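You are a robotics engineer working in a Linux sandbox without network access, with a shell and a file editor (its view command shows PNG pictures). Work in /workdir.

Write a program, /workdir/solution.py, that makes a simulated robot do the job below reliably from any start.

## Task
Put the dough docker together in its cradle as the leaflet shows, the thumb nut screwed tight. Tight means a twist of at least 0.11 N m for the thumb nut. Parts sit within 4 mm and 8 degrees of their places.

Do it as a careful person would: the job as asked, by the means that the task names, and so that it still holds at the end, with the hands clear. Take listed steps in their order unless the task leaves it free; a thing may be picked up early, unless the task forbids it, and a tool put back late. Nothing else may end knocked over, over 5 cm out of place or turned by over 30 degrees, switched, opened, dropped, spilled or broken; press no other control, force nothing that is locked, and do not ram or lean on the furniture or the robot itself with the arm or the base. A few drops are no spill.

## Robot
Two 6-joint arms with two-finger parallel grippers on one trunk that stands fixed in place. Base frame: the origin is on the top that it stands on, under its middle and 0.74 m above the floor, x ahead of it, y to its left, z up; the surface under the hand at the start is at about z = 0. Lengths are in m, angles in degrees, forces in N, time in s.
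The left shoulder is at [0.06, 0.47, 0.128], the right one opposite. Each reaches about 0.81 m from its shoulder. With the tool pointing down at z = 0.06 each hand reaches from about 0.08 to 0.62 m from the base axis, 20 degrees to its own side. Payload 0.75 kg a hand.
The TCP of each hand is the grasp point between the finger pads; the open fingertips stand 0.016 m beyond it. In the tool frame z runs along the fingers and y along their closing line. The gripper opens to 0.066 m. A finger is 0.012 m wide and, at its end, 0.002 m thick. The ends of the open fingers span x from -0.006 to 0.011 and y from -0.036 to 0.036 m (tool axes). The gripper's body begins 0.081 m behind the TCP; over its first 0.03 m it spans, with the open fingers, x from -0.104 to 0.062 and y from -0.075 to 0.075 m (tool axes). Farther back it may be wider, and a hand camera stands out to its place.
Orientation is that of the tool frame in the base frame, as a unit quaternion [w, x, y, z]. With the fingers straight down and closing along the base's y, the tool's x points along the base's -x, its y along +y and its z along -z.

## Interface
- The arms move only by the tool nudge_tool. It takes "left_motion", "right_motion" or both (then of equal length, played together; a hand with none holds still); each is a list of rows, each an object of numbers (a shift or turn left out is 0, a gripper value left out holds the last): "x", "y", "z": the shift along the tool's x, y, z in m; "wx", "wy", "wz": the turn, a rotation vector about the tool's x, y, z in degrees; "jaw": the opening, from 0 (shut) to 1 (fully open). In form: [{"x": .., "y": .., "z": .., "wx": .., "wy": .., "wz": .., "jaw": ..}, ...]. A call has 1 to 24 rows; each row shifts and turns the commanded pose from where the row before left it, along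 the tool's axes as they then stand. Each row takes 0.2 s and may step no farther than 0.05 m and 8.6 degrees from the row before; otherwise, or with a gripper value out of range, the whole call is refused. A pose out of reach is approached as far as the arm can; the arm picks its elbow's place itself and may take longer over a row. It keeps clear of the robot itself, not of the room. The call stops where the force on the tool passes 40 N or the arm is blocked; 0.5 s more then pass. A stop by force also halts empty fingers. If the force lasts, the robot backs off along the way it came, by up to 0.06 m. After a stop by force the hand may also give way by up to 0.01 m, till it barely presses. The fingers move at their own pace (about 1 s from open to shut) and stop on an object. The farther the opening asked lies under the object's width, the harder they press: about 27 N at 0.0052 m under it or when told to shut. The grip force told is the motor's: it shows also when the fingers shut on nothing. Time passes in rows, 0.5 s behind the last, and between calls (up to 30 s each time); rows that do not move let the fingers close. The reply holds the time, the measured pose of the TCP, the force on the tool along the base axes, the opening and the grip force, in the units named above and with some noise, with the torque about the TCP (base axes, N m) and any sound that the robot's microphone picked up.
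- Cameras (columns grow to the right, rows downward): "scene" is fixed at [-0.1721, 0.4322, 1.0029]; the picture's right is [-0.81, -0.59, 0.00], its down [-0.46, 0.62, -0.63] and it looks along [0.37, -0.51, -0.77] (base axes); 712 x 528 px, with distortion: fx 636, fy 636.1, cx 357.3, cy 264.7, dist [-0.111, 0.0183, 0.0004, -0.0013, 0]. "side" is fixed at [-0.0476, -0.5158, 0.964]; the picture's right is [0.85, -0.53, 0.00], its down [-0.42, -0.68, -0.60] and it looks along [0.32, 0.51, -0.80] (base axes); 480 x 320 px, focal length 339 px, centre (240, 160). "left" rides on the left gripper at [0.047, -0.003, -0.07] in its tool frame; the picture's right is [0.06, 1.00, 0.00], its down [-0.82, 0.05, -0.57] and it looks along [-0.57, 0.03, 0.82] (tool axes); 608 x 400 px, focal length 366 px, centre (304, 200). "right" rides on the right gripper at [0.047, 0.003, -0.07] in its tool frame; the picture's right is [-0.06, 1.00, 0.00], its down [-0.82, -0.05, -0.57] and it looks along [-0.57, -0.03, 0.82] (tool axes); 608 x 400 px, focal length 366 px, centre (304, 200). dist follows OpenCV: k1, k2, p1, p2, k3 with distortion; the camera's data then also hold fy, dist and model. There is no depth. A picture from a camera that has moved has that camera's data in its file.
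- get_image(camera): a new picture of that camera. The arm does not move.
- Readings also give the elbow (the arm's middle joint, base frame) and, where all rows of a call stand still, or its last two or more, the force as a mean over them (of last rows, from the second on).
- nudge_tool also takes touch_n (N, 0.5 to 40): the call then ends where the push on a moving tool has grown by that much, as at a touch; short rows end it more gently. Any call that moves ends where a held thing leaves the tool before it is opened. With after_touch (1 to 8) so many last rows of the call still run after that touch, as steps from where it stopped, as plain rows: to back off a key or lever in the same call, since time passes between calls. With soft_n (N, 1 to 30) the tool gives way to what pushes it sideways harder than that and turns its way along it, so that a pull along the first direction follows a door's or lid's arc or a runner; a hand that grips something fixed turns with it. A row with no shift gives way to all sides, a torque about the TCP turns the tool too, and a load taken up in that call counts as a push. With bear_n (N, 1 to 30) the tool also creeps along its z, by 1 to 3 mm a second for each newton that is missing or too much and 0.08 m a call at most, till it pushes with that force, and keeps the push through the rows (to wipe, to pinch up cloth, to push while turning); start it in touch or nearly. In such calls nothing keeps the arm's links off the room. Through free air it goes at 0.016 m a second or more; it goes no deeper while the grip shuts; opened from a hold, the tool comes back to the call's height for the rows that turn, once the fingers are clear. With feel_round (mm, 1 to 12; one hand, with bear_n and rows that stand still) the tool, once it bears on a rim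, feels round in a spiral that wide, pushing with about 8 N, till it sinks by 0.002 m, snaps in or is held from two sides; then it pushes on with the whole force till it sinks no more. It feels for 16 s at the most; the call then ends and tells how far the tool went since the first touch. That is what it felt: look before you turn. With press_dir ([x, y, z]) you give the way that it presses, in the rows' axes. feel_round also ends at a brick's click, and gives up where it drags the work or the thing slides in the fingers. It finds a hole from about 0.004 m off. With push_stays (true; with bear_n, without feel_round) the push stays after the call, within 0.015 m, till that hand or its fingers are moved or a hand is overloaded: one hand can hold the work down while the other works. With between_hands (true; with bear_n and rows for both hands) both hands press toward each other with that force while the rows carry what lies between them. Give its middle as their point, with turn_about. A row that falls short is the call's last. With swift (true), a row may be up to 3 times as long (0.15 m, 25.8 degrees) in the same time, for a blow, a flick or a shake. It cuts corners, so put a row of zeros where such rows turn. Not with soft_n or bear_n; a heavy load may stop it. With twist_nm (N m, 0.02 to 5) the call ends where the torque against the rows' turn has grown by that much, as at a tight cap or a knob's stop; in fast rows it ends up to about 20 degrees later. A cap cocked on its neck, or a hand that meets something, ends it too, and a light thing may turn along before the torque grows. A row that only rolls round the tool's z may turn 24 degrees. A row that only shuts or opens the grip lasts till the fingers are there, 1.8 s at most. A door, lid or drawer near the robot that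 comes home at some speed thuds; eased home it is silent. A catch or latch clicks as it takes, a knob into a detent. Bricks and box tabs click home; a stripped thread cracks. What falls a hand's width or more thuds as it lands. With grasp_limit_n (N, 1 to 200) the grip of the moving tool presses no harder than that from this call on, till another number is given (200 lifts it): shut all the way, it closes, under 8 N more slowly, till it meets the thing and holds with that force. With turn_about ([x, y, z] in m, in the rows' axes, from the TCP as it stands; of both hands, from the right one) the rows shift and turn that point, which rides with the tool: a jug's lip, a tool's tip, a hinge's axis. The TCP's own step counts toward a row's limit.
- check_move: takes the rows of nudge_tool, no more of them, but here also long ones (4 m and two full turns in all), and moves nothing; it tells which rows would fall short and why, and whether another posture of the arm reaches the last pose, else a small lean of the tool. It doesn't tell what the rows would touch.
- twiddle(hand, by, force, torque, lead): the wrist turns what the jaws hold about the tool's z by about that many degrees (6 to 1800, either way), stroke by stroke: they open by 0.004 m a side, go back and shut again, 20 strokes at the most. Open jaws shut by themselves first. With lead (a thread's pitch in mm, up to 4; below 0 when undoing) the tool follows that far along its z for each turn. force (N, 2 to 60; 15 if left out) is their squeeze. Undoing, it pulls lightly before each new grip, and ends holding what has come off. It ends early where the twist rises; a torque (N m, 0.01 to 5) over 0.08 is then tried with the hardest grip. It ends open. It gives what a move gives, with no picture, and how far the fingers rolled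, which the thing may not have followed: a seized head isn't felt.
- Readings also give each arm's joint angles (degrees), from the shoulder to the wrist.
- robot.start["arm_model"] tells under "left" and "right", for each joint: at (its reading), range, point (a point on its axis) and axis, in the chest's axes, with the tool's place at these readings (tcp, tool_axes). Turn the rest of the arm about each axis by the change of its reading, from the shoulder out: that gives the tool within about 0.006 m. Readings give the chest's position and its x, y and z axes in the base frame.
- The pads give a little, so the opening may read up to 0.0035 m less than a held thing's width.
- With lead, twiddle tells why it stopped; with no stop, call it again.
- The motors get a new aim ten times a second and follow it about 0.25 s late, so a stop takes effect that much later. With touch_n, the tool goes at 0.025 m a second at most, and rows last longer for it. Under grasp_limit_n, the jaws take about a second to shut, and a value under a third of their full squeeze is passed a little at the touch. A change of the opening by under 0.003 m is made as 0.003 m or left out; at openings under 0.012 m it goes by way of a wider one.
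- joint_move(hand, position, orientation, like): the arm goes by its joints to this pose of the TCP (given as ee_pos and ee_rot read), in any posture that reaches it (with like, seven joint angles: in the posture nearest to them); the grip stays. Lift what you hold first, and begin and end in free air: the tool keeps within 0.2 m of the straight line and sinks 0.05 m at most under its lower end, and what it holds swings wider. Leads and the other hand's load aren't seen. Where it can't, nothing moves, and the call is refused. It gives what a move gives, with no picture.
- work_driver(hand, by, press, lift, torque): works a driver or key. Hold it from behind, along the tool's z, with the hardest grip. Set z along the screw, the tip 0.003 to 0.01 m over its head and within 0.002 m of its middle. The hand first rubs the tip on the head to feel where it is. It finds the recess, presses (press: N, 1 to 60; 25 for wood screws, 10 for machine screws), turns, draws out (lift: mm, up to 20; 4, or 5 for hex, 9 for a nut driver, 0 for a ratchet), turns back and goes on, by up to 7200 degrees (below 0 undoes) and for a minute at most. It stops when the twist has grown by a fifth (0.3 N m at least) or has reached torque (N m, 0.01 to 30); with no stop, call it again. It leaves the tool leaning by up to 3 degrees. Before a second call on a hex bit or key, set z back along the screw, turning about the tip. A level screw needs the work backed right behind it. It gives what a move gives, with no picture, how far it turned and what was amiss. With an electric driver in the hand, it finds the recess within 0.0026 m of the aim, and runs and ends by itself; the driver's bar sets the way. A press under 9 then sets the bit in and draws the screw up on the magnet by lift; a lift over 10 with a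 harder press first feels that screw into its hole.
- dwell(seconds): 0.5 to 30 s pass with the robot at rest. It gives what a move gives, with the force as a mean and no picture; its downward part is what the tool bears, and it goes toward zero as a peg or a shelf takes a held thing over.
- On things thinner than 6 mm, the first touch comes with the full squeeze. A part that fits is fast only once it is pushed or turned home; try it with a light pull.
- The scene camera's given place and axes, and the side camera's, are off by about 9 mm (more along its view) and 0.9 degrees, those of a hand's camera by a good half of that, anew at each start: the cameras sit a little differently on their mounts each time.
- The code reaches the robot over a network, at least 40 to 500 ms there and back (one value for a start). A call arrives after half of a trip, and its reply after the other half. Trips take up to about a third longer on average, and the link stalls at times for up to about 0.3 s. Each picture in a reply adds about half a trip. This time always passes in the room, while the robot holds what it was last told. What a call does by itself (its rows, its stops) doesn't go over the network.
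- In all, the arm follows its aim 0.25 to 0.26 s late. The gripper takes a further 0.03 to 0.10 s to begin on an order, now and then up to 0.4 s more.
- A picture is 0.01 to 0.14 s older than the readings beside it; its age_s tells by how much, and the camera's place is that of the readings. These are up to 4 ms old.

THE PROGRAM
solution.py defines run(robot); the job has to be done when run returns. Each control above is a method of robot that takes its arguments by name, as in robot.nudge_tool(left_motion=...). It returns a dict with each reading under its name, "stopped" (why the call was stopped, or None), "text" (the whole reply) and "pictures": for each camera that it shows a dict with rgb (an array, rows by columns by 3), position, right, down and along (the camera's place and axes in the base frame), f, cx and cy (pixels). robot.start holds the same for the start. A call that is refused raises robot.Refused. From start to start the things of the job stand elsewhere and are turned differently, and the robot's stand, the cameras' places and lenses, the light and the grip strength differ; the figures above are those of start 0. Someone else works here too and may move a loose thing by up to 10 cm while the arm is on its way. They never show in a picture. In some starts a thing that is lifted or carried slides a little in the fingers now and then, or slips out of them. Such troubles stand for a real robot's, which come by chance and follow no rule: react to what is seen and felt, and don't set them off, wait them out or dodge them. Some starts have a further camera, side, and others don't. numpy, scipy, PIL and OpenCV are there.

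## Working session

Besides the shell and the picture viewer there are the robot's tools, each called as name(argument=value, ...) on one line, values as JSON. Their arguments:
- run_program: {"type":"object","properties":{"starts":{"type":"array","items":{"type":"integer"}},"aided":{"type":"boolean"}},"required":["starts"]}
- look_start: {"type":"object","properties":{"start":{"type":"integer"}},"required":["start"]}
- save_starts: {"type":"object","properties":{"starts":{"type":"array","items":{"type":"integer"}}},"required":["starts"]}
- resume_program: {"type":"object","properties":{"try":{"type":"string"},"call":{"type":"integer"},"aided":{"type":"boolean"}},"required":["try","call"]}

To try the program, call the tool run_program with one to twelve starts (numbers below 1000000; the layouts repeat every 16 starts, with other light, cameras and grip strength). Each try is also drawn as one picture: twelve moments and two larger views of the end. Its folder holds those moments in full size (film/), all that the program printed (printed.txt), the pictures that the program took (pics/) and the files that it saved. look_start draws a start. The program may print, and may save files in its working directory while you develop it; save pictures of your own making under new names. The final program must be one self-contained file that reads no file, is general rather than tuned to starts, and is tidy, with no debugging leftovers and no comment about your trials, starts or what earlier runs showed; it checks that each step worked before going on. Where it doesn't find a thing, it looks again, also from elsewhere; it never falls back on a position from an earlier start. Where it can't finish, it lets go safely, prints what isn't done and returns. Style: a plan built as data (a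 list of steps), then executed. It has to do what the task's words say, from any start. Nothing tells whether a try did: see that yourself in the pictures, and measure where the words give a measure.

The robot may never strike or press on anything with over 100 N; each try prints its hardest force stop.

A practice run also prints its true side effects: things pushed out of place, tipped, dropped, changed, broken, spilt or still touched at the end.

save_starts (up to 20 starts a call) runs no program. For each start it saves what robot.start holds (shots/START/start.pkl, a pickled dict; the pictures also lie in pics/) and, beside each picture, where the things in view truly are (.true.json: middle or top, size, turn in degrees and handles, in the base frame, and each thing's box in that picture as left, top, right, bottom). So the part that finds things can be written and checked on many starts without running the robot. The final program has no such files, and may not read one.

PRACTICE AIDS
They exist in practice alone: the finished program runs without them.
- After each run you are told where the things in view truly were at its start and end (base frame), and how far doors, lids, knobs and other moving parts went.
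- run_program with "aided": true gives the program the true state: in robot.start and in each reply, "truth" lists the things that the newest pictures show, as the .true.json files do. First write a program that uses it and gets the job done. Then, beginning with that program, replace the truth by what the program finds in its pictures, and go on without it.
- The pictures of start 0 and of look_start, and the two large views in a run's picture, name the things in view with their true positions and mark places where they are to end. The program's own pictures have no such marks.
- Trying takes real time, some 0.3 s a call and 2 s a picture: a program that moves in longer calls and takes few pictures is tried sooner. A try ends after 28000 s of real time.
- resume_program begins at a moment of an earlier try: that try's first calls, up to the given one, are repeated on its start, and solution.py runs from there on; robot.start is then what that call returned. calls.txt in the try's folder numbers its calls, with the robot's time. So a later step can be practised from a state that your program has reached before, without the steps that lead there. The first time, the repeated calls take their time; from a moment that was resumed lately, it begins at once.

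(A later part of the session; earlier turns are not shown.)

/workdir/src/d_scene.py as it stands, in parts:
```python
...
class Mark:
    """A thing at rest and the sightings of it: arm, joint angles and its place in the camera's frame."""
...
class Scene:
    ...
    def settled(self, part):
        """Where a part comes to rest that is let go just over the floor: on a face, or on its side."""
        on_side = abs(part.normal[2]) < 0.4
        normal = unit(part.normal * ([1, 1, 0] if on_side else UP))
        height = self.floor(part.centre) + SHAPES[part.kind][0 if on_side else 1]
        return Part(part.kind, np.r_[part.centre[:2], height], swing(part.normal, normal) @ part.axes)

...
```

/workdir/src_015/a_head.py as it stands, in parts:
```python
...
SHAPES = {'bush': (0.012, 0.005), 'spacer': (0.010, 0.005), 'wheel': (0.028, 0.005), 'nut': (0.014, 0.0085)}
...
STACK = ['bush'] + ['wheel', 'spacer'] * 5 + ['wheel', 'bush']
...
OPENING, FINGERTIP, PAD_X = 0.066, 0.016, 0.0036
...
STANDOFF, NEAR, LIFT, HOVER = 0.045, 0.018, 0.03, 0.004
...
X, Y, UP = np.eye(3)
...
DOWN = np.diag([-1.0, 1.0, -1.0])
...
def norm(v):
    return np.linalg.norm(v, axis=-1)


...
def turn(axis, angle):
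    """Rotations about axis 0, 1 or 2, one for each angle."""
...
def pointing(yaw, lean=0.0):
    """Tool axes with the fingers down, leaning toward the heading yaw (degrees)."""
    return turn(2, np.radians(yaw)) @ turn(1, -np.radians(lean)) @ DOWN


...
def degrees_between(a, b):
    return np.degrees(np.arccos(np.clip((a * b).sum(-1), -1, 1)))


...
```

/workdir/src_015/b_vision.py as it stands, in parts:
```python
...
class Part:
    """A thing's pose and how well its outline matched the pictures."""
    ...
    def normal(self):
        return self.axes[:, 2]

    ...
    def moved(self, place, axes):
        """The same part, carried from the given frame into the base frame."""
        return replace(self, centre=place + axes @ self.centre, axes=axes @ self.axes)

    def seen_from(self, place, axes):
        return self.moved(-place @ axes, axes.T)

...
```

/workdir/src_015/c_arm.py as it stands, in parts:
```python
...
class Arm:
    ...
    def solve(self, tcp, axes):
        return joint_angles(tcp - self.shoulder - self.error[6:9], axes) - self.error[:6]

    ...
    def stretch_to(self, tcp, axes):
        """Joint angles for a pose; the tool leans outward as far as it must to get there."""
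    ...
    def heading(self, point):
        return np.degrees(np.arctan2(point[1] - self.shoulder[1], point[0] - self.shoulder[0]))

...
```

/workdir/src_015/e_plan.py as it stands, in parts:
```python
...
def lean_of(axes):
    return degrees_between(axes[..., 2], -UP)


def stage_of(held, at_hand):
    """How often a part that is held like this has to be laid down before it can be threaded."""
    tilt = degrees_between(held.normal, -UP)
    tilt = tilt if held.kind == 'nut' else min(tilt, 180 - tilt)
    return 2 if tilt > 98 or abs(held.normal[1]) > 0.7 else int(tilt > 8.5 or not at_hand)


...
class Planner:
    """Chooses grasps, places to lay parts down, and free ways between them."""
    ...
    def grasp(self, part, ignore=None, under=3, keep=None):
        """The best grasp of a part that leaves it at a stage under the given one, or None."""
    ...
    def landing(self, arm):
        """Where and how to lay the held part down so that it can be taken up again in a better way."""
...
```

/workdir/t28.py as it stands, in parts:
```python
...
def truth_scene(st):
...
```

```bash
cd /workdir && cat src/d_scene.py
```

```text
# ---------------------------------------------------------------- the scene

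@dataclass(eq=False)
class Solid:
    """A box (three half sizes) or a cylinder (radius and half height)."""
    centre: np.ndarray
    axes: np.ndarray
    half: tuple

    def gap(self, points):
        local = abs((points - self.centre) @ self.axes)
        if len(self.half) == 2:
            local = np.stack([norm(local[..., :2]), local[..., 2]], -1)
        beyond = local - self.half
        return norm(np.maximum(beyond, 0)) + np.minimum(beyond.max(-1), 0)

    def corners(self):
        if len(self.half) == 2:
            local = np.vstack([ring(self.half[0], end * self.half[1], 12)[0] for end in (-1, 1)])
        else:
            local = lattice(*[(-1, 1)] * 3) * self.half
        return self.centre + local @ self.axes.T


def rod(start, end, radius):
    return Solid((start + end) / 2, upright(unit(end - start)), (radius, norm(end - start) / 2))


@dataclass(eq=False)
class Mark:
    """A thing at rest and the sightings of it: arm, joint angles and its place in the camera's frame."""
    part: Part
    sightings: list = field(default_factory=list)
    clearest: float = 0.0
    top: np.ndarray = field(default_factory=lambda: 1e-3 * UP)
    doubts: int = 0
    anchor: np.ndarray = None

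    def add(self, view, part):
        self.sightings.append((view.arm, view.q, (part.centre - view.eye) @ view.axes))
        clarity = view.scale(part.centre) * (part.quality * part.shown) ** 3
        if clarity > self.clearest:
            axes = swing(part.normal, UP * np.sign(part.normal[2])) @ part.axes if part.flat else part.axes
            self.clearest, self.part = clarity, replace(part, centre=self.part.centre, axes=axes)
        if part.kind == 'nut':
            self.top = self.top + top_of(view, part)
        self.part, self.doubts = self.part.facing(self.top), 0


class Scene:
    """The work, the loose parts and, from the sightings of both, the arms' calibration."""

    def __init__(self, arms):
        self.arms = arms
        self.marks, self.loose, self.stack = [], [], []
        self.board = self.foot = self.tip = None

    # Geometry

    def floor(self, points, margin=0.005):
        if self.board is None:
            return np.full(np.shape(points)[:-1], BOARD_TOP)
        local = (points - self.board.centre) @ self.board.axes
        return BOARD_TOP * (abs(local[..., :2]) < BOARD_HALF + margin).all(-1)

    def on_axle(self, height):
        return self.foot + (self.tip - self.foot) * height / TIP_HEIGHT

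    @property
    def stack_top(self):
        return COLLAR_TOP + sum(2 * SHAPES[kind][1] for kind in self.stack)

    def bare_frame(self):
        """The cradle's block and post, and the frame's bend, handle and axle."""
        axes = self.board.axes

        def at(along, height):
            return self.foot + axes @ [along, 0, height]

        return [Solid(at(0.0225, 0.024), axes, (0.041, 0.019, 0.010)),
                Solid(at(0.148, 0.06), axes, (0.015, 0.0215, 0.047)),
                rod(at(0.047, 0.02), at(0.047, 0.1), 0.005),
                rod(at(0.047, HANDLE_HEIGHT), at(0.08, HANDLE_HEIGHT), 0.005),
                rod(at(0.08, HANDLE_HEIGHT), at(0.2, HANDLE_HEIGHT), 0.014),
                rod(self.on_axle(0.02), self.tip, AXLE_RADIUS)]

    def frame(self):
        """The docker as it stands, with its cradle."""
        heights = COLLAR_TOP + np.cumsum([0] + [2 * SHAPES[kind][1] for kind in self.stack])
        return self.bare_frame() + [rod(self.on_axle(low), self.on_axle(high), SHAPES[kind][0])
                                    for kind, low, high in zip(self.stack, heights, heights[1:])]

    def surroundings(self):
        """The leaflet, the robot's trunk, and whatever may lie beyond the board's ends and the parts there."""
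        board = self.board
        foot, lean = self.foot + board.axes[:, 0] * LEAFLET_FOOT, board.axes @ turn(1, np.radians(30))
        solids = [Solid(foot + lean @ [0.05, 0, 0.15], lean, (0.05, 0.45, 0.2)), rod(0 * UP, 0.5 * UP, 0.05)]
        for way in (board.axes[:, 1], -board.axes[:, 1]):
            end = max([BOARD_HALF[1]] + [(mark.part.centre - board.centre) @ way for mark in self.marks])
            solids.append(Solid(board.centre + way * (end + 0.21), board.axes, (0.2, 0.15, 0.045)))
        return solids

    def obstacles(self, ignore=None):
        """All that stands over the table and the board."""
        return self.frame() + self.surroundings() + [mark.part.solid() for mark in self.loose if mark is not ignore]

    def ground(self):
        return [Solid(self.board.centre - UP * BOARD_TOP, self.board.axes, (*(BOARD_HALF + 0.001), BOARD_TOP)),
                Solid(-UP, np.eye(3), (2, 2, 1))]

    def rest(self, kind, place):
        """The floor under a part about here, and the leans that it may have apart from lying flat."""
        floor, reach = float(self.floor(place)), SHAPES[kind][0] + 0.015
        if self.board is None:
            return floor, ()
        at_edge = self.floor(place, reach) != self.floor(place, -reach / 2)
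        propped = at_edge or any(0.008 < solid.gap(place) < reach for solid in self.obstacles())
        return floor, ((15, 30) if kind == 'wheel' else (25, 50, 90)) if propped else () if kind == 'wheel' else (90,)

    def settled(self, part):
        """Where a part comes to rest that is let go just over the floor: on a face, or on its side."""
        on_side = abs(part.normal[2]) < 0.4
        normal = unit(part.normal * ([1, 1, 0] if on_side else UP))
        height = self.floor(part.centre) + SHAPES[part.kind][0 if on_side else 1]
        return Part(part.kind, np.r_[part.centre[:2], height], swing(part.normal, normal) @ part.axes)

    def may_hold_parts(self, point):
        reachable = any(norm(point - arm.shoulder) < 0.72 for arm in self.arms)
        before_leaflet = self.foot is None or (point - self.foot) @ self.board.axes[:, 0] < LEAFLET_FOOT
        return reachable and before_leaflet and norm(point[:2]) > 0.07 and point[0] > -0.05

    # Calibration

    def expected(self, mark):
        """What is known of a mark's place apart from its sightings: a point and its spread."""
        part, spread = mark.part, np.array([1.0, 1.0, 0.0005])
        if part.flat and self.board is not None:
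            height = self.floor(part.centre) + SHAPES[part.kind][1]
        else:
            height, spread[2] = 0.017, 0.008
        if mark.anchor is None:
            return np.r_[part.centre[:2], height], spread
        return np.r_[mark.anchor[:2], height], np.minimum(spread, [0.001, 0.001, 1])

    def adjust(self, rounds=2):
        """Find the arms' errors and the marks' places that agree best with all sightings."""
        owner = np.repeat(np.arange(len(self.marks)), [len(mark.sightings) for mark in self.marks])
        if not len(owner):
            return
        seers, q, local = map(np.array, zip(*[sighting for mark in self.marks for sighting in mark.sightings]))
        expected, spread = map(np.array, zip(*map(self.expected, self.marks)))
        noise = np.array([[0.002], [0.002], [0.03]])
        whiten = np.array([upright(unit(ray)).T / (noise * norm(ray) + 0.0002) for ray in local])
        trust, faith = np.ones(len(owner)), np.ones(len(self.marks))

        def misfit(errors):
            eyes, axes = np.zeros((len(q), 3)), np.zeros((len(q), 3, 3))
            for arm, error in zip(self.arms, errors.reshape(len(self.arms), -1)):
                arm.error = error * ERROR_SPREAD
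                eyes[seers == arm], axes[seers == arm] = arm.camera(q[seers == arm])
            points = (eyes + (axes @ local[..., None])[..., 0])[..., None]
            roots, firm = whiten @ axes.swapaxes(1, 2) * trust[:, None, None], faith[:, None] / spread
            weights = roots.swapaxes(1, 2) @ roots
            left, right = np.eye(3) * firm[:, None] ** 2, (expected * firm ** 2)[..., None]
            np.add.at(left, owner, weights)
            np.add.at(right, owner, weights @ points)
            places = np.linalg.solve(left, right)
            return (roots @ (places[owner] - points))[..., 0], (places[..., 0] - expected) * firm, places[..., 0]

        def residuals(errors):
            return np.concatenate([*(block.ravel() for block in misfit(errors)[:2]), errors])

        errors = np.concatenate([arm.error / ERROR_SPREAD for arm in self.arms])
        for _ in range(rounds):
            for _ in range(3):
                sighted, known, _ = misfit(errors)
                trust = 1 / np.hypot(1, norm(sighted) / trust / 2.5)
                faith = 1 / np.hypot(1, norm(known) / faith / 2.5)
            base = residuals(errors)
            slopes = np.column_stack([residuals(errors + step) - base for step in np.eye(len(errors)) * 1e-3]) * 1e3
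            errors = errors - np.linalg.lstsq(slopes, base, rcond=None)[0]
        for mark, place in zip(self.marks, misfit(errors)[2]):
            mark.part.centre = place

    def sketch(self, views):
        """Calibrate afresh on the parts, matching each view to the others by their common shift."""
        self.marks, self.board, self.foot = [], None, None
        for view in views:
            found = [part for part in self.detect(view.arm.register(view)) if part.quality > 0.75]
            pairs = [(part, mark, mark.part.centre - part.centre) for part in found for mark in self.marks
                     if mark.part.kind == part.kind and norm(mark.part.centre - part.centre) < 0.06]
            offsets = np.array([np.zeros(3)] + [pair[2] for pair in pairs])[:, :2]
            support = np.exp(-(norm(offsets[:, None] - offsets[1:]) / 0.015) ** 2).sum(1) - (norm(offsets) / 0.04) ** 2
            shift = offsets[support.argmax()]
            for part in found:
                near = [mark for seen, mark, offset in pairs if seen is part and norm(offset[:2] - shift) < 0.018]
                self.enter(view, part, near[0] if near else None)
            self.adjust(3)
        self.marks = []

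    def chart(self, views):
        """Find the board and all loose parts anew."""
        self.find_board(views)
        self.loose = []
        for view in views:
            self.observe(view)
        self.adjust(4)
        self.find_board(views)
        for mark in self.loose:
            mark.anchor = mark.part.centre

    def enter(self, view, part, mark=None):
        if mark is None:
            mark = Mark(copy.copy(part))
            self.marks.append(mark)
        mark.add(view, part)
        return mark

    # Finding things

    def detect(self, view, known=()):
        """The parts in a view: those that are expected there, and what else has their colour and outline."""
        found = []

        def consider(part):
            matches = part.quality > 0.65 and part.shown > 0.7 and has_its_colour(view, part)
            if matches and self.may_hold_parts(part.centre):
                found.append(part)

        for part in known:
            consider(find_again(view, part))
        expected = list(found)
        for kind in SHAPES:
            for pixel in blobs(view, kind):
                place = view.on_plane(pixel, 0.018)
                taken = any(norm(view.project(part.centre) - pixel) < SHAPES[part.kind][0] * view.scale(place)
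                            for part in found if part.quality > 0.75)
                if self.may_hold_parts(place) and not taken:
                    consider(locate([view], kind, pixel, *self.rest(kind, place)))
        found.sort(key=lambda part: -part.quality - 0.1 * (part in expected))
        return [part for i, part in enumerate(found) if not any(overlap(part, other) for other in found[:i])]

    def observe(self, view):
        """Take in the parts that a view shows, and forget those that it should show but does not."""
        view = view.arm.clear_of_held(view)
        for solid in self.frame():
            view.hide(solid.corners())
        shown = {mark: view.sees(view.project(mark.part.solid().corners())).mean() for mark in self.loose}
        seen = {}
        for part in self.detect(view, [mark.part for mark in self.loose if shown[mark] > 0.5]):
            sight = unit(part.centre - view.eye)
            same = [mark for mark in self.loose if mark.part.kind == part.kind and overlap(mark.part, part)
                    and norm(np.cross(mark.part.centre - part.centre, sight)) < 0.004]
            mark = self.enter(view, part, same[0] if same else None)
            seen[mark] = part
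        for mark in set(shown) - set(seen):
            sight = view.eye - mark.part.centre
            mark.doubts += shown[mark] > 0.95 and norm(sight) < 0.3 and abs(unit(sight) @ mark.part.normal) > 0.6
            mark.doubts += 2 * any(overlap(mark.part, part) for part in seen.values() if part.quality > 0.8)
        self.loose = [mark for mark in dict.fromkeys([*self.loose, *seen]) if mark.doubts < 2]
        return seen

    def find_board(self, views):
        """Find the board by the views' vote on where wood lies, then by its edges. The frame stands across it."""
        views = [view.arm.register(view) for view in views]
        places = lattice(np.arange(0, 0.75, 0.003), np.arange(-0.6, 0.6, 0.003), [BOARD_TOP]).reshape(250, -1, 3)
        votes = 0
        for view in views:
            pixels = view.project(places)
            votes = votes + view.sees(pixels) * np.where(view.wood(view.sample(pixels)), 1, -1)
        labels, count = ndimage.label(ndimage.binary_opening(votes > 0, iterations=2))
        if not count:
            raise Trouble('no board was seen')
        wood = places[labels == np.bincount(labels[labels > 0]).argmax()]
        middle, sides, angle = cv2.minAreaRect(wood[:, :2].astype(np.float32))
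        axes = turn(2, np.radians(angle + 90 * (sides[0] > sides[1])))
        axes = axes @ turn(2, np.pi * (axes[:2, 0] @ middle < 0))
        board = fit(views, Part('board', np.r_[middle, BOARD_TOP], axes), (1, 1, 1e-4), 1e-4, (12, 8, 5, 3, 2, 2))
        if board.quality < 0.6 * min(board.shown, 0.6):
            raise Trouble("the board's edges were not found")
        self.board = board
        self.foot = (board.centre - board.axes[:, 0] * BOARD_MIDDLE) * [1, 1, 0]
        self.tip = self.foot + UP * TIP_HEIGHT

    def find_tip(self, views):
        """Measure the axle's tip, which moves as the frame rocks in its cradle."""
        guess = Part('tip', self.foot + UP * TIP_HEIGHT, upright(unit(self.tip - self.foot)))
        shifts = lattice(*[np.arange(-0.012, 0.0121, 0.0006)] * 2, (-0.002, 0, 0.002))
        starts = scan(views, [guess], shifts, 6)
        tip = best_match(fit(views, start, (1, 1, 0.001), 0.01, (2, 1.5, 1, 1)) for start in starts)
        if tip.quality < 0.66 or tip.shown < 0.55 or abs(tip.centre[2] - TIP_HEIGHT) > 0.004:
            raise Trouble("the axle's tip was not found")
        self.tip = tip.centre
        return tip

    def on_stack(self, view, kind, height, place=None):
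        """The part of a kind that a view shows on the axle at about this height, or None."""
        guesses = Part(kind, self.on_axle(height) if place is None else place, self.board.axes).spun()
        shifts = lattice(*[np.arange(-1, 1.01, 0.1) * (0.003 + 0.05 * height)] * 2, [0])
        parts = [fit([view], start, (1, 1, 0.004)) for start in scan([view], guesses, shifts, 4)]
        return best_match(part for part in parts
                          if part.quality > 0.5 and abs(part.centre[2] - height) < 0.006 and has_its_colour(view, part))


def overlap(one, other):
    return norm(one.centre - other.centre) < 0.5 * (SHAPES[one.kind][0] + SHAPES[other.kind][0])
```

```bash
cd /workdir && cat src/c_arm.py; cat lib.py; ls runs | tail -20
```

```text
# ---------------------------------------------------------------- the arms

class Arm:
    """One arm: its readings, what is known of their errors, and its moves."""

    def __init__(self, robot, side):
        self.robot, self.side = robot, side
        self.mirror = np.array([1, 1 if side == 'left' else -1, 1])
        self.shoulder = SHOULDER * self.mirror
        self.camera_place = CAMERA_PLACE * self.mirror
        self.camera_axes = rot(rotvec(CAMERA_AXES * self.mirror[:, None] * self.mirror[[1, 0, 2]]))
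        self.error, self.camera_shift, self.cast = np.zeros(12), np.zeros(3), np.zeros(2)
        self.bias, self.reading_offsets = np.zeros(6), [np.zeros(3)]
        self.home = self.solve(np.array([0.27, 0.47, 0.27]) * self.mirror, pointing(0))
        self.aim = self.held = self.view = None
        self.note(robot.start)

    def note(self, reply):
        w, x, y, z = reply[f'{self.side}_ee_rot']
        self.read_place = np.array(reply[f'{self.side}_ee_pos'])
        self.q = joint_angles(self.read_place - np.median(self.reading_offsets, 0) - self.shoulder,
                              Rotation.from_quat([x, y, z, w]).as_matrix())
        self.joints, self.width = list(reply[f'{self.side}_joint angles']), reply[f'{self.side}_grip_width']
        self.force = np.array(reply[f'{self.side}_wrist_force'])
        self.torque = np.array(reply[f'{self.side}_wrist_torque'])

    def pose(self, q=None):
        """Where the TCP truly is, and the tool's axes."""
        _, _, tcp, axes = links((self.q if q is None else q) + self.error[:6])
        return tcp + self.shoulder + self.error[6:9], axes

    def solve(self, tcp, axes):
        return joint_angles(tcp - self.shoulder - self.error[6:9], axes) - self.error[:6]

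    @staticmethod
    def allows(q):
        return ((q > JOINT_LOW) & (q < JOINT_HIGH)).all(-1)

    def stretch_to(self, tcp, axes):
        """Joint angles for a pose; the tool leans outward as far as it must to get there."""
        for _ in range(40):
            q = self.solve(tcp, axes)
            if q[2] > JOINT_LOW[2] + 0.1 and q[4] < JOINT_HIGH[4] - 0.02:
                break
            axes = rot(0.025 * unit(np.cross(axes[:, 2], tcp - self.shoulder))) @ axes
        return q

    def heading(self, point):
        return np.degrees(np.arctan2(point[1] - self.shoulder[1], point[0] - self.shoulder[0]))

    # Moves

    def take_aim(self):
        """Command the pose that the arm has, since the last command is not known at the start or after a stop."""
        tcp, axes = links(self.q - sag(self.q))[2:]
        x, y, z, w = Rotation.from_matrix(axes).as_quat().tolist()
        try:
            self.note(self.robot.joint_move(hand=self.side, position=(tcp + self.shoulder).tolist(),
                                            orientation=[w, x, y, z], like=self.joints))
            self.aim = tcp, axes
        except self.robot.Refused:
            self.aim = links(self.q)[2:]

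    def accept(self, reply):
        self.note(reply)
        if reply['stopped']:
            self.aim = None
            raise Trouble(f"the {self.side} arm stopped: {reply['stopped']}")

    def play(self, rows, **options):
        for first in range(0, len(rows), 24):
            self.accept(self.robot.nudge_tool(**{f'{self.side}_motion': rows[first:first + 24]}, **options))

    def row(self, shift, twist):
        """A row (m, degrees), rounded as the robot takes it, so that the commanded pose stays known."""
        shift, twist = np.round(shift, 4), np.round(twist, 2)
        self.aim = self.aim[0] + self.aim[1] @ shift, self.aim[1] @ rot(np.radians(twist))
        steps = zip(('x', 'y', 'z', 'wx', 'wy', 'wz'), np.r_[shift, twist].tolist())
        return {name: step for name, step in steps if step} or STILL

    def rows_to(self, q):
        tcp, axes = links(q)[2:]

        def remainder():
            return (tcp - self.aim[0]) @ self.aim[1], np.degrees(rotvec(self.aim[1].T @ axes))

        count = int(max(norm(np.array(remainder())) / [0.049, 8.5])) + 1
        return [self.row(*np.divide(remainder(), left)) for left in range(count, 0, -1)]

    def follow(self, path, learn=False):
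        """Drive through joint angles, making up for the joints' sag and, while they move, their friction."""
        if self.aim is None:
            self.take_aim()
        rows, last = [], self.q
        for q in path:
            way = np.clip((q - last) / np.radians(0.1), -1, 1)
            way, last = way * (abs(way) > 0.6), q
            rows += self.rows_to(q - sag(q) - self.bias + FRICTION * way)
        self.play(rows + [STILL] + self.rows_to(last - sag(last) - self.bias))
        if learn:
            self.bias = np.clip(self.bias + 0.4 * (self.q - last) * (way != 0), -0.012, 0.012)
        if norm(self.pose()[0] - self.pose(last)[0]) > 0.015:
            self.aim = None
            raise Trouble(f'the {self.side} arm is held up')

    def travel(self, corners):
        """Go from corner to corner in joint space, pausing at each so as not to cut it."""
        path = []
        for start, end in zip([self.q, *corners], corners):
            path += [*joint_line(start, end, 0.028), end]
        self.follow(path)

    def line(self, tcp, axes, step=0.012, learn=False):
        """Move straight; gives how far off the TCP has come to rest."""
        start, start_axes = self.pose()
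        twist = rotvec(start_axes.T @ axes)
        count = int(max(norm(tcp - start) / step, norm(twist) / 0.1)) + 1
        shares = np.arange(1, count + 1)[:, None] / count
        self.follow(self.solve(start + shares * (tcp - start), start_axes @ rot(shares * twist)), learn)
        return self.pose()[0] - tcp

    def settle(self, tcp, axes, across=0.001, along=0.0015, tries=12):
        """Repeat a small move in free air until the TCP rests close enough."""
        for _ in range(tries):
            miss = (self.pose()[0] - tcp) @ axes
            if norm(miss[:2]) < across and abs(miss[2]) < along:
                return
            self.line(tcp, axes, learn=True)
            across, along = across * 1.05, along * 1.05

    def roll(self, angle, step, **options):
        """Turn the tool about its own axis, in degrees; gives whether a rising twist ended the turn."""
        if self.aim is None:
            self.take_aim()
        count = int(np.ceil(abs(angle) / step))
        try:
            self.play([self.row(np.zeros(3), UP * angle / count) for _ in range(count)], **options)
        except Trouble as stop:
            if 'torque grew' not in str(stop):
                raise
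        return self.aim is None

    def twist(self):
        """The torque against a turn to the right, as the mean of some readings."""
        torques = []
        for _ in range(4):
            self.play([STILL])
            torques.append(-self.torque @ self.pose()[1][:, 2])
        return np.mean(torques)

    def jaws(self, width):
        if not width or abs(width - self.width) > 0.002:
            self.play([{'jaw': float(min(width / OPENING, 1))}])

    def holds(self, width):
        """Whether the shut fingers are as far apart as a thing is wide."""
        return -0.0045 < self.width - width < 0.002

    def release(self, opening):
        """Open the fingers; gives where the part was."""
        part, self.held = self.held.moved(*self.pose()), None
        self.jaws(opening)
        return part

    # The hand camera

    def mount(self):
        """The camera's true place and axes in the tool frame."""
        twist, pivot = rot(self.error[9:]), np.array([PAD_X, 0, FINGERTIP])
        return pivot + twist @ (self.camera_place + self.camera_shift - pivot), twist @ self.camera_axes

    def camera(self, q):
        (tcp, axes), (place, lens) = self.pose(q), self.mount()
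        return tcp + axes @ place, axes @ lens

    def look(self):
        view = View(self.robot.get_image(camera=self.side)['pictures'][self.side])
        axes = view.axes @ self.camera_axes.T
        tcp = view.eye - axes @ self.camera_place
        self.reading_offsets.append(self.read_place - tcp)
        view.arm, view.q, view.grip = self, joint_angles(tcp - self.shoulder, axes), self.width
        self.view = self.register(view)
        return view

    def register(self, view):
        """Bring a view up to date with the calibration, and leave the fingers out of it."""
        view.eye, view.axes = self.mount()
        view.free, view.cast = np.ones_like(view.free), self.cast
        for side in (-1, 1):
            view.hide((FINGER + Y * view.grip / 2) * [1, side, 1])
        view.eye, view.axes = self.camera(view.q)
        return view

    def clear_of_held(self, view):
        """The view without what the held part covers."""
        view = copy.copy(self.register(view))
        if self.held:
            view.hide(self.held.moved(*self.pose(view.q)).solid(0.002).corners())
        return view

    def in_tool_frame(self, view):
        view = copy.copy(view)
        view.eye, view.axes = self.mount()
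        return view

    def calibrate_camera(self, views):
        """Find the camera's place from the open fingers, which alone stay dark in all views, and its cast."""
        still = self.in_tool_frame(views[0])
        shade = np.percentile([view.soft.max(2) for view in views], 80, axis=0).clip(35, 100)
        still.soft, still.free = np.dstack([shade.astype(np.float32)] * 3), np.ones_like(still.free)
        shifts = lattice(*[np.linspace(-0.013, 0.013, 5)] * 2, np.linspace(-0.03, 0.03, 9)) @ still.axes.T
        guesses = [Part('fingers', shift, np.eye(3)) for shift in shifts]
        fingers = best_match(fit([still], guess, (1, 1, 1), 0.003, (10, 6, 4, 2, 1, 1)) for guess in guesses)
        if fingers.quality < 0.75:
            raise Trouble(f'the {self.side} camera does not show the fingers')
        pivot = np.array([PAD_X, 0, FINGERTIP])
        self.camera_shift = self.camera_shift - (fingers.centre + fingers.axes @ pivot - pivot)
        casts = [cast for cast in (self.register(view).wood_cast() for view in views) if cast is not None]
        self.cast = np.median(casts, 0) if casts else self.cast

    def measure_held(self, view):
        """Find the held part in the fingers, where it may have slid or turned."""
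        views, held = [self.in_tool_frame(view)], self.held
        spread = (1, 0.0005, 0.002)
        found = fit(views, held, spread)
        if found.quality < 0.75:
            tilts = turn(1, np.radians([0, 12, -12, 25, -25, 40, -40]))
            guesses = [guess for tilt in tilts for guess in replace(held, axes=tilt @ held.axes).spun()]
            shifts = lattice(np.arange(-0.01, 0.0101, 0.001), [0], np.arange(-0.008, 0.0081, 0.002))
            slid = best_match(fit(views, start, spread, 0.2) for start in scan(views, guesses, shifts, 12))
            found = slid if slid.quality > found.quality + 0.08 else found
        if found.quality < 0.55:
            held.quality = 0.0
            raise Trouble(f'the {held.kind} does not show in the fingers')
        self.held = found
import glob,pickle,types,time,sys
for _f in sorted(glob.glob('/workdir/src/[a-y]_*.py')): exec(compile(open(_f).read(),_f,'exec'))
np.set_printoptions(precision=4,suppress=True,linewidth=170)
KIND={'pin wheel':'wheel','wheel spacer':'spacer','end bush':'bush','thumb nut':'nut'}
def old_views(run):
    """views of an old log, through the new Arm class"""
    L=pickle.load(open(run+'/log.pkl','rb')); rb=types.SimpleNamespace(start=L[0][2]); arms={h:Arm(rb,h) for h in('left','right')}; out=[]
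    for n,k,r in L[1:]:
        if 'right_ee_pos' in r:
            for a in arms.values(): a.note(r)
        for cam in r.get('pictures',{}):
            if cam in arms:
                rb.get_image=lambda camera: r; v=arms[cam].look(); v.truth=r.get('truth'); out.append(v)
    return out,arms,L[0][2]
def draw(v,parts=(),mask=True):
    im=np.clip(v.soft,0,255).astype(np.uint8)[...,::-1].copy()
    if mask: im[~v.free]=im[~v.free]//2+np.array([70,0,70],np.uint8)
    for p in parts:
        P=outline(p.kind,(v.eye-p.centre)@p.axes,True)[0]
        for u in v.project(p.centre+P@p.axes.T):
            if abs(u).max()<2000: cv2.circle(im,tuple(int(round(x*16)) for x in u),10,(0,255,0) if p.quality>0.6 else (0,0,255),-1,cv2.LINE_AA,4)
        u=v.project(p.centre)
        if abs(u).max()<2000: cv2.putText(im,'%s %.2f'%(p.kind[0],p.quality),(int(u[0])+12,int(u[1])-12),0,0.45,(255,255,0),1)
    return im
def sheet(ims,cols,path='v/m.png',s=1):
    ims=[cv2.resize(i,None,fx=s,fy=s,interpolation=cv2.INTER_AREA if s<1 else cv2.INTER_CUBIC) for i in ims]; ims+=[np.zeros_like(ims[0])]*(-len(ims)%cols)
    cv2.imwrite(path,np.vstack([np.hstack(ims[i:i+cols]) for i in range(0,len(ims),cols)]))
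def load(run,call):
    S=pickle.load(open('runs/%s/snap%d.pkl'%(run,call),'rb')); job=Job(types.SimpleNamespace(start=S['start'])); sc=job.scene
    for a,d in zip(job.arms,S['arms']): a.__dict__.update(d); a.held=d['held'] and Part(**d['held'])
    sc.board,sc.foot,sc.tip,sc.stack=Part(**S['board']),S['foot'],S['tip'],S['stack']; sc.loose=[Mark(Part(**p)) for p in S['loose']]; V={}
    for i,d in S['views'].items():
        v=View.__new__(View); v.__dict__.update(d); v.arm=job.arms[d['side']=='right']; V[i]=v.arm.view=v
    return job,V
015_start37
015_start38
015_start39
015_start42
015_start43
015_start45
015_start47
015_start51
016_start1008
016_start1009
016_start1010
016_start1011
016_start1012
016_start1013
016_start1014
016_start1015
016_start1016
016_start1017
016_start1018
016_start1019
```

```bash
cd /workdir && cp -r src src_016 && head -c 1500 runs/016_start1011/printed.txt; cat > t55.py <<'EOF'
from t28 import *
def chain(st,kind,tilt,side=None,nstack=None,face=False,verbose=False):
    sc=truth_scene(st); pl=Planner(sc)
    for a in sc.arms: a.q=a.home
    order=STACK+['nut']; n=nstack if nstack is not None else max(i for i,k in enumerate(order) if k==kind)
    for k in order[:n]:
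        m=min([m for m in sc.loose if m.part.kind==k],key=lambda m:norm(m.part.centre-sc.foot)); sc.loose.remove(m); sc.stack.append(k)
    m=min([m for m in sc.loose if m.part.kind==kind],key=lambda m:norm(m.part.centre-sc.foot)); sc.loose.remove(m)
    a=pl.threader if side is None else [x for x in sc.arms if x is not pl.threader][0]
    a.q=a.stretch_to(m.part.centre*[1,1,0]+UP*0.08,pointing(a.heading(m.part.centre)))
    hold=turn(0,np.pi/2) if face else turn(1,np.radians(tilt))@DOWN
    a.held=Part(kind,np.array([0.001,0,FINGERTIP-0.004]),hold.T); a.width=2*SHAPES[kind][1 if face else 0]
    log=[]; t0=time.time()
    for r in range(5):
        s=stage_of(a.held,a is pl.threader)
        if s==0: return True,r,time.time()-t0,log
        try: p=pl.landing(a)
        except Trouble as e: return False,r,time.time()-t0,log+[str(e)]
        part=a.held.moved(p.tcp,p.axes); m=Mark(sc.settled(part)); sc.loose.append(m); a.held=None
        log.append('s%d lay lean %d tool %d at %s cost %.1f'%(s,degrees_between(part.normal,UP),lean_of(p.axes),np.round(part.centre,3),p.cost))
        g=pl.grasp(m.part,m)
        if g is None: return False,r,time.time()-t0,log+['no grasp']
        a=g.arm; a.held=m.part.seen_from(g.tcp,g.axes); a.width=g.width; a.q=a.solve(g.tcp+UP*LIFT,g.axes); sc.loose.remove(m)
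        log.append('tilt %d %s'%(np.degrees(np.arctan2(a.held.normal[0],-a.held.normal[2])),a.side))
    return False,5,time.time()-t0,log
def w(a): return a,chain(*a)
if __name__=='__main__':
    from multiprocessing import Pool
    jobs=[(3,'nut',t) for t in range(-180,180,10)]
    for a,r in Pool(2).imap(w,jobs): print(a,r[0],r[1],'%.1f s'%r[2],' | '.join(r[3]),flush=True)
EOF
export OMP_NUM_THREADS=1 OPENBLAS_NUM_THREADS=1; timeout 550 python t55.py
```

```text
thread part 1, a bush: the right arm stopped: stopped in row 17 (right hand): the held thing left the tool; the commanded pose is now the measured one
start the thumb nut: there is no room to lay the nut down
start the thumb nut: there is no room to lay the nut down
start the thumb nut: there is no room to lay the nut down
start the thumb nut: there is no room to lay the nut down
start the thumb nut: there is no room to lay the nut down
start the thumb nut: there is no room to lay the nut down
start the thumb nut: there is no room to lay the nut down
start the thumb nut: there is no room to lay the nut down
start the thumb nut: there is no room to lay the nut down
start the thumb nut: there is no room to lay the nut down
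start the thumb nut: there is no room to lay the nut down
start the thumb nut: there is no room to lay the nut down
start the thumb nut: there is no room to lay the nut down
start the thumb nut: there is no room to lay the nut down
Not done: start the thumb nut; tighten the thumb nut; stand the frame upright; take the hands away
take the hands away: there is no room to lay the nut down
take the hands away: there is no room to lay the nut down
take the hands away: there is no room to lay the nut down
take the hands away: there is no room to lay the nut down
(3, 'nut', -180) False 5 58.8 s s2 lay lean 180 tool 0 at [ 0.387 -0.262  0.024] cost 9.7 | tilt -155 right | s2 lay lean 180 tool 25 at [ 0.387 -0.262  0.024] cost 10.0 | tilt -155 right | s2 lay lean 179 tool 25 at [ 0.387 -0.262  0.024] cost 10.0 | tilt -155 right | s2 lay lean 179 tool 25 at [ 0.387 -0.262  0.024] cost 10.0 | tilt -155 right | s2 lay lean 179 tool 25 at [ 0.387 -0.262  0.024] cost 10.0 | tilt -155 right
(3, 'nut', -170) False 5 59.6 s s2 lay lean 179 tool 10 at [ 0.387 -0.262  0.024] cost 9.8 | tilt -155 right | s2 lay lean 179 tool 25 at [ 0.387 -0.262  0.024] cost 10.0 | tilt -155 right | s2 lay lean 179 tool 25 at [ 0.387 -0.262  0.024] cost 10.0 | tilt -155 right | s2 lay lean 179 tool 25 at [ 0.387 -0.262  0.024] cost 10.0 | tilt -155 right | s2 lay lean 179 tool 25 at [ 0.387 -0.262  0.024] cost 10.0 | tilt -155 right
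(3, 'nut', -160) False 2 11.8 s s2 lay lean 179 tool 20 at [ 0.387 -0.262  0.024] cost 10.0 | tilt -130 right | s2 lay lean 90 tool 41 at [ 0.387 -0.275  0.029] cost 5.9 | tilt -39 right | there is no room to lay the nut down
(3, 'nut', -150) False 5 57.8 s s2 lay lean 180 tool 29 at [ 0.387 -0.262  0.024] cost 10.2 | tilt -155 right | s2 lay lean 180 tool 25 at [ 0.387 -0.262  0.024] cost 10.0 | tilt -155 right | s2 lay lean 180 tool 25 at [ 0.387 -0.262  0.024] cost 10.0 | tilt -155 right | s2 lay lean 179 tool 25 at [ 0.387 -0.262  0.024] cost 10.0 | tilt -154 right | s2 lay lean 179 tool 25 at [ 0.387 -0.262  0.024] cost 10.0 | tilt -154 right
(3, 'nut', -140) True 2 2.1 s s2 lay lean 90 tool 50 at [ 0.412 -0.25   0.029] cost 6.0 | tilt -85 right | s1 lay lean 44 tool 41 at [ 0.412 -0.25   0.031] cost 3.5 | tilt 0 right
(3, 'nut', -130) True 2 2.1 s s2 lay lean 90 tool 42 at [ 0.412 -0.25   0.029] cost 5.9 | tilt -85 right | s1 lay lean 44 tool 42 at [ 0.412 -0.25   0.031] cost 3.5 | tilt 0 right
(3, 'nut', -120) True 2 0.7 s s2 lay lean 90 tool 29 at [ 0.412 -0.25   0.029] cost 5.3 | tilt -75 right | s1 lay lean 22 tool 53 at [ 0.412 -0.25   0.028] cost 2.5 | tilt 0 right
(3, 'nut', -110) True 2 0.7 s s2 lay lean 90 tool 19 at [ 0.412 -0.25   0.029] cost 5.2 | tilt -75 right | s1 lay lean 21 tool 53 at [ 0.412 -0.25   0.028] cost 2.5 | tilt 0 right
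(3, 'nut', -100) True 2 0.6 s s2 lay lean 90 tool 9 at [ 0.412 -0.25   0.029] cost 5.1 | tilt -75 right | s1 lay lean 22 tool 53 at [ 0.412 -0.25   0.028] cost 2.5 | tilt 0 right
(3, 'nut', -90) True 1 0.1 s s1 lay lean 44 tool 46 at [ 0.412 -0.237  0.031] cost 3.5 | tilt 0 right
(3, 'nut', -80) True 1 0.1 s s1 lay lean 44 tool 36 at [ 0.412 -0.237  0.031] cost 3.3 | tilt 0 right
(3, 'nut', -70) True 1 0.1 s s1 lay lean 21 tool 48 at [ 0.425 -0.225  0.028] cost 2.4 | tilt 0 right
(3, 'nut', -60) True 1 0.1 s s1 lay lean 21 tool 38 at [ 0.425 -0.225  0.028] cost 2.3 | tilt 0 right
(3, 'nut', -50) True 1 0.1 s s1 lay lean 0 tool 50 at [ 0.425 -0.225  0.024] cost 1.3 | tilt 0 right
(3, 'nut', -40) True 1 0.1 s s1 lay lean 0 tool 40 at [ 0.425 -0.225  0.024] cost 1.2 | tilt 0 right
(3, 'nut', -30) True 1 0.1 s s1 lay lean 0 tool 29 at [ 0.425 -0.225  0.024] cost 0.7 | tilt 0 right
(3, 'nut', -20) True 1 0.1 s s1 lay lean 0 tool 19 at [ 0.425 -0.225  0.024] cost 0.5 | tilt 0 right
(3, 'nut', -10) True 1 0.1 s s1 lay lean 0 tool 10 at [ 0.425 -0.225  0.024] cost 0.4 | tilt 0 right
(3, 'nut', 0) True 0 0.0 s 
(3, 'nut', 10) True 1 0.1 s s1 lay lean 0 tool 10 at [ 0.425 -0.225  0.024] cost 0.5 | tilt 0 right
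(3, 'nut', 20) True 1 0.1 s s1 lay lean 0 tool 19 at [ 0.425 -0.225  0.024] cost 0.7 | tilt 0 right
(3, 'nut', 30) True 1 0.1 s s1 lay lean 0 tool 29 at [ 0.425 -0.225  0.024] cost 0.9 | tilt 0 right
(3, 'nut', 40) True 1 0.1 s s1 lay lean 0 tool 40 at [ 0.425 -0.225  0.024] cost 1.0 | tilt 0 right
(3, 'nut', 50) True 1 0.1 s s1 lay lean 0 tool 50 at [ 0.425 -0.225  0.024] cost 1.1 | tilt 0 right
(3, 'nut', 60) True 1 0.1 s s1 lay lean 21 tool 38 at [ 0.425 -0.225  0.028] cost 2.1 | tilt 0 right
(3, 'nut', 70) True 1 0.1 s s1 lay lean 22 tool 48 at [ 0.425 -0.225  0.028] cost 2.3 | tilt 0 right
(3, 'nut', 80) True 1 0.1 s s1 lay lean 44 tool 36 at [ 0.412 -0.237  0.031] cost 3.2 | tilt 0 right
(3, 'nut', 90) True 1 0.1 s s1 lay lean 44 tool 46 at [ 0.412 -0.237  0.031] cost 3.4 | tilt 0 right
(3, 'nut', 100) True 2 0.4 s s2 lay lean 90 tool 10 at [ 0.412 -0.25   0.029] cost 5.1 | tilt 59 right | s1 lay lean 21 tool 38 at [ 0.412 -0.25   0.028] cost 2.1 | tilt 0 right
(3, 'nut', 110) True 2 0.3 s s2 lay lean 90 tool 24 at [ 0.412 -0.25   0.029] cost 5.4 | tilt 70 right | s1 lay lean 21 tool 48 at [ 0.412 -0.25   0.028] cost 2.2 | tilt 0 right
(3, 'nut', 120) True 2 2.1 s s2 lay lean 90 tool 30 at [ 0.412 -0.25   0.029] cost 5.6 | tilt -85 right | s1 lay lean 44 tool 41 at [ 0.412 -0.25   0.031] cost 3.5 | tilt 0 right
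(3, 'nut', 130) True 2 2.1 s s2 lay lean 90 tool 40 at [ 0.412 -0.25   0.029] cost 5.7 | tilt -85 right | s1 lay lean 44 tool 41 at [ 0.412 -0.25   0.031] cost 3.5 | tilt 0 right
(3, 'nut', 140) True 2 2.2 s s2 lay lean 90 tool 51 at [ 0.412 -0.25   0.029] cost 5.8 | tilt -85 right | s1 lay lean 44 tool 41 at [ 0.412 -0.25   0.031] cost 3.5 | tilt 0 right
(3, 'nut', 150) False 5 61.5 s s2 lay lean 180 tool 29 at [ 0.387 -0.262  0.024] cost 10.1 | tilt -155 right | s2 lay lean 179 tool 25 at [ 0.387 -0.262  0.024] cost 10.0 | tilt -154 right | s2 lay lean 179 tool 25 at [ 0.387 -0.262  0.024] cost 10.0 | tilt -154 right | s2 lay lean 179 tool 25 at [ 0.387 -0.262  0.024] cost 10.0 | tilt -154 right | s2 lay lean 179 tool 25 at [ 0.387 -0.262  0.024] cost 10.0 | tilt -154 right
(3, 'nut', 160) False 5 61.4 s s2 lay lean 180 tool 20 at [ 0.387 -0.262  0.024] cost 9.9 | tilt -155 right | s2 lay lean 180 tool 24 at [ 0.387 -0.262  0.024] cost 10.0 | tilt -155 right | s2 lay lean 180 tool 24 at [ 0.387 -0.262  0.024] cost 10.0 | tilt -155 right | s2 lay lean 179 tool 24 at [ 0.387 -0.262  0.024] cost 10.0 | tilt -155 right | s2 lay lean 179 tool 24 at [ 0.387 -0.262  0.024] cost 10.0 | tilt -155 right
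(3, 'nut', 170) False 5 57.4 s s2 lay lean 179 tool 10 at [ 0.387 -0.262  0.024] cost 9.8 | tilt -155 right | s2 lay lean 179 tool 25 at [ 0.387 -0.262  0.024] cost 10.0 | tilt -155 right | s2 lay lean 179 tool 25 at [ 0.387 -0.262  0.024] cost 10.0 | tilt -155 right | s2 lay lean 179 tool 25 at [ 0.387 -0.262  0.024] cost 10.0 | tilt -155 right | s2 lay lean 179 tool 25 at [ 0.387 -0.262  0.024] cost 10.0 | tilt -155 right
```

```bash
cd /workdir && cat > t56.py <<'EOF'
from t55 import *
import t55
old=Planner.landing
def landing(self,arm):
    h=arm.held; print('held centre',h.centre,'normal',h.normal,'width',arm.width)
    return old(self,arm)
Planner.landing=landing
print(chain(3,'nut',-160))
sc=truth_scene(3); print(sc.foot, sc.board.centre)
for m in sc.loose: print(m.part.kind,m.part.centre,m.part.normal)
EOF
export OMP_NUM_THREADS=1 OPENBLAS_NUM_THREADS=1; timeout 550 python t56.py; ls runs/016_start1011 runs/016_start1011/pics | tail -40; tail -30 runs/016_start1011/calls.txt | cut -c1-300
```

```text
held centre [0.001 0.    0.012] normal [-0.342   0.      0.9397] width 0.028
held centre [ 0.     -0.      0.0102] normal [-0.766   0.      0.6428] width 0.028
held centre [0.     0.     0.0102] normal [-0.6428 -0.     -0.766 ] width 0.028
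(False, 2, 11.17560625076294, ['s2 lay lean 179 tool 20 at [ 0.387 -0.262  0.024] cost 10.0', 'tilt -130 right', 's2 lay lean 90 tool 41 at [ 0.387 -0.275  0.029] cost 5.9', 'tilt -39 right', 'there is no room to lay the nut down'])
[ 0.2355 -0.14    0.    ] [ 0.3045 -0.14    0.014 ]
bush [ 0.141 -0.152  0.005] [0. 0. 1.]
wheel [0.195 0.102 0.019] [0. 0. 1.]
spacer [ 0.153 -0.071  0.01 ] [-1.  0.  0.]
wheel [0.305 0.065 0.019] [0. 0. 1.]
spacer [ 0.281 -0.08   0.019] [0. 0. 1.]
wheel [ 0.375 -0.041  0.019] [0. 0. 1.]
spacer [ 0.266 -0.214  0.019] [0. 0. 1.]
wheel [ 0.203 -0.327  0.019] [0. 0. 1.]
spacer [ 0.478 -0.046  0.005] [ 0.  0. -1.]
wheel [ 0.3   -0.324  0.019] [0. 0. 1.]
spacer [ 0.449 -0.339  0.019] [0. 0. 1.]
wheel [ 0.389 -0.268  0.019] [0. 0. 1.]
bush [ 0.374 -0.184  0.019] [0. 0. 1.]
nut [ 0.465 -0.192  0.014] [1. 0. 0.]
575_right.json
575_right.png
578_right.json
578_right.png
588_right.json
588_right.png
592_right.json
592_right.png
594_right.json
594_right.png
599_right.json
599_right.png
602_right.json
602_right.png
607_right.json
607_right.png
610_right.json
610_right.png
612_right.json
612_right.png
620_right.json
620_right.png
622_right.json
622_right.png
624_right.json
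624_right.png
626_right.json
626_right.png
632_right.json
632_right.png
641_right.json
641_right.png
645_right.json
645_right.png
647_right.json
647_right.png
656_right.json
656_right.png
659_right.json
659_right.png
597 1022.8 s nudge_tool
598 1024.0 s nudge_tool
599 1025.2 s nudge_tool
600 1026.8 s nudge_tool
601 1027.0 s get_image
602 1028.5 s nudge_tool
603 1030.4 s nudge_tool
604 1030.5 s get_image
605 1032.7 s nudge_tool
606 1034.2 s nudge_tool
607 1035.7 s nudge_tool
608 1036.5 s nudge_tool
609 1038.0 s nudge_tool
610 1039.5 s nudge_tool
611 1041.0 s nudge_tool
612 1042.5 s nudge_tool
613 1043.3 s nudge_tool
614 1044.8 s nudge_tool
615 1046.3 s nudge_tool
616 1047.8 s nudge_tool
617 1049.3 s nudge_tool
618 1050.1 s nudge_tool
619 1051.6 s nudge_tool
620 1053.0 s nudge_tool
621 1054.5 s nudge_tool
622 1055.3 s nudge_tool
623 1056.8 s nudge_tool
624 1057.6 s nudge_tool
625 1059.0 s nudge_tool
626 1059.9 s nudge_tool
```

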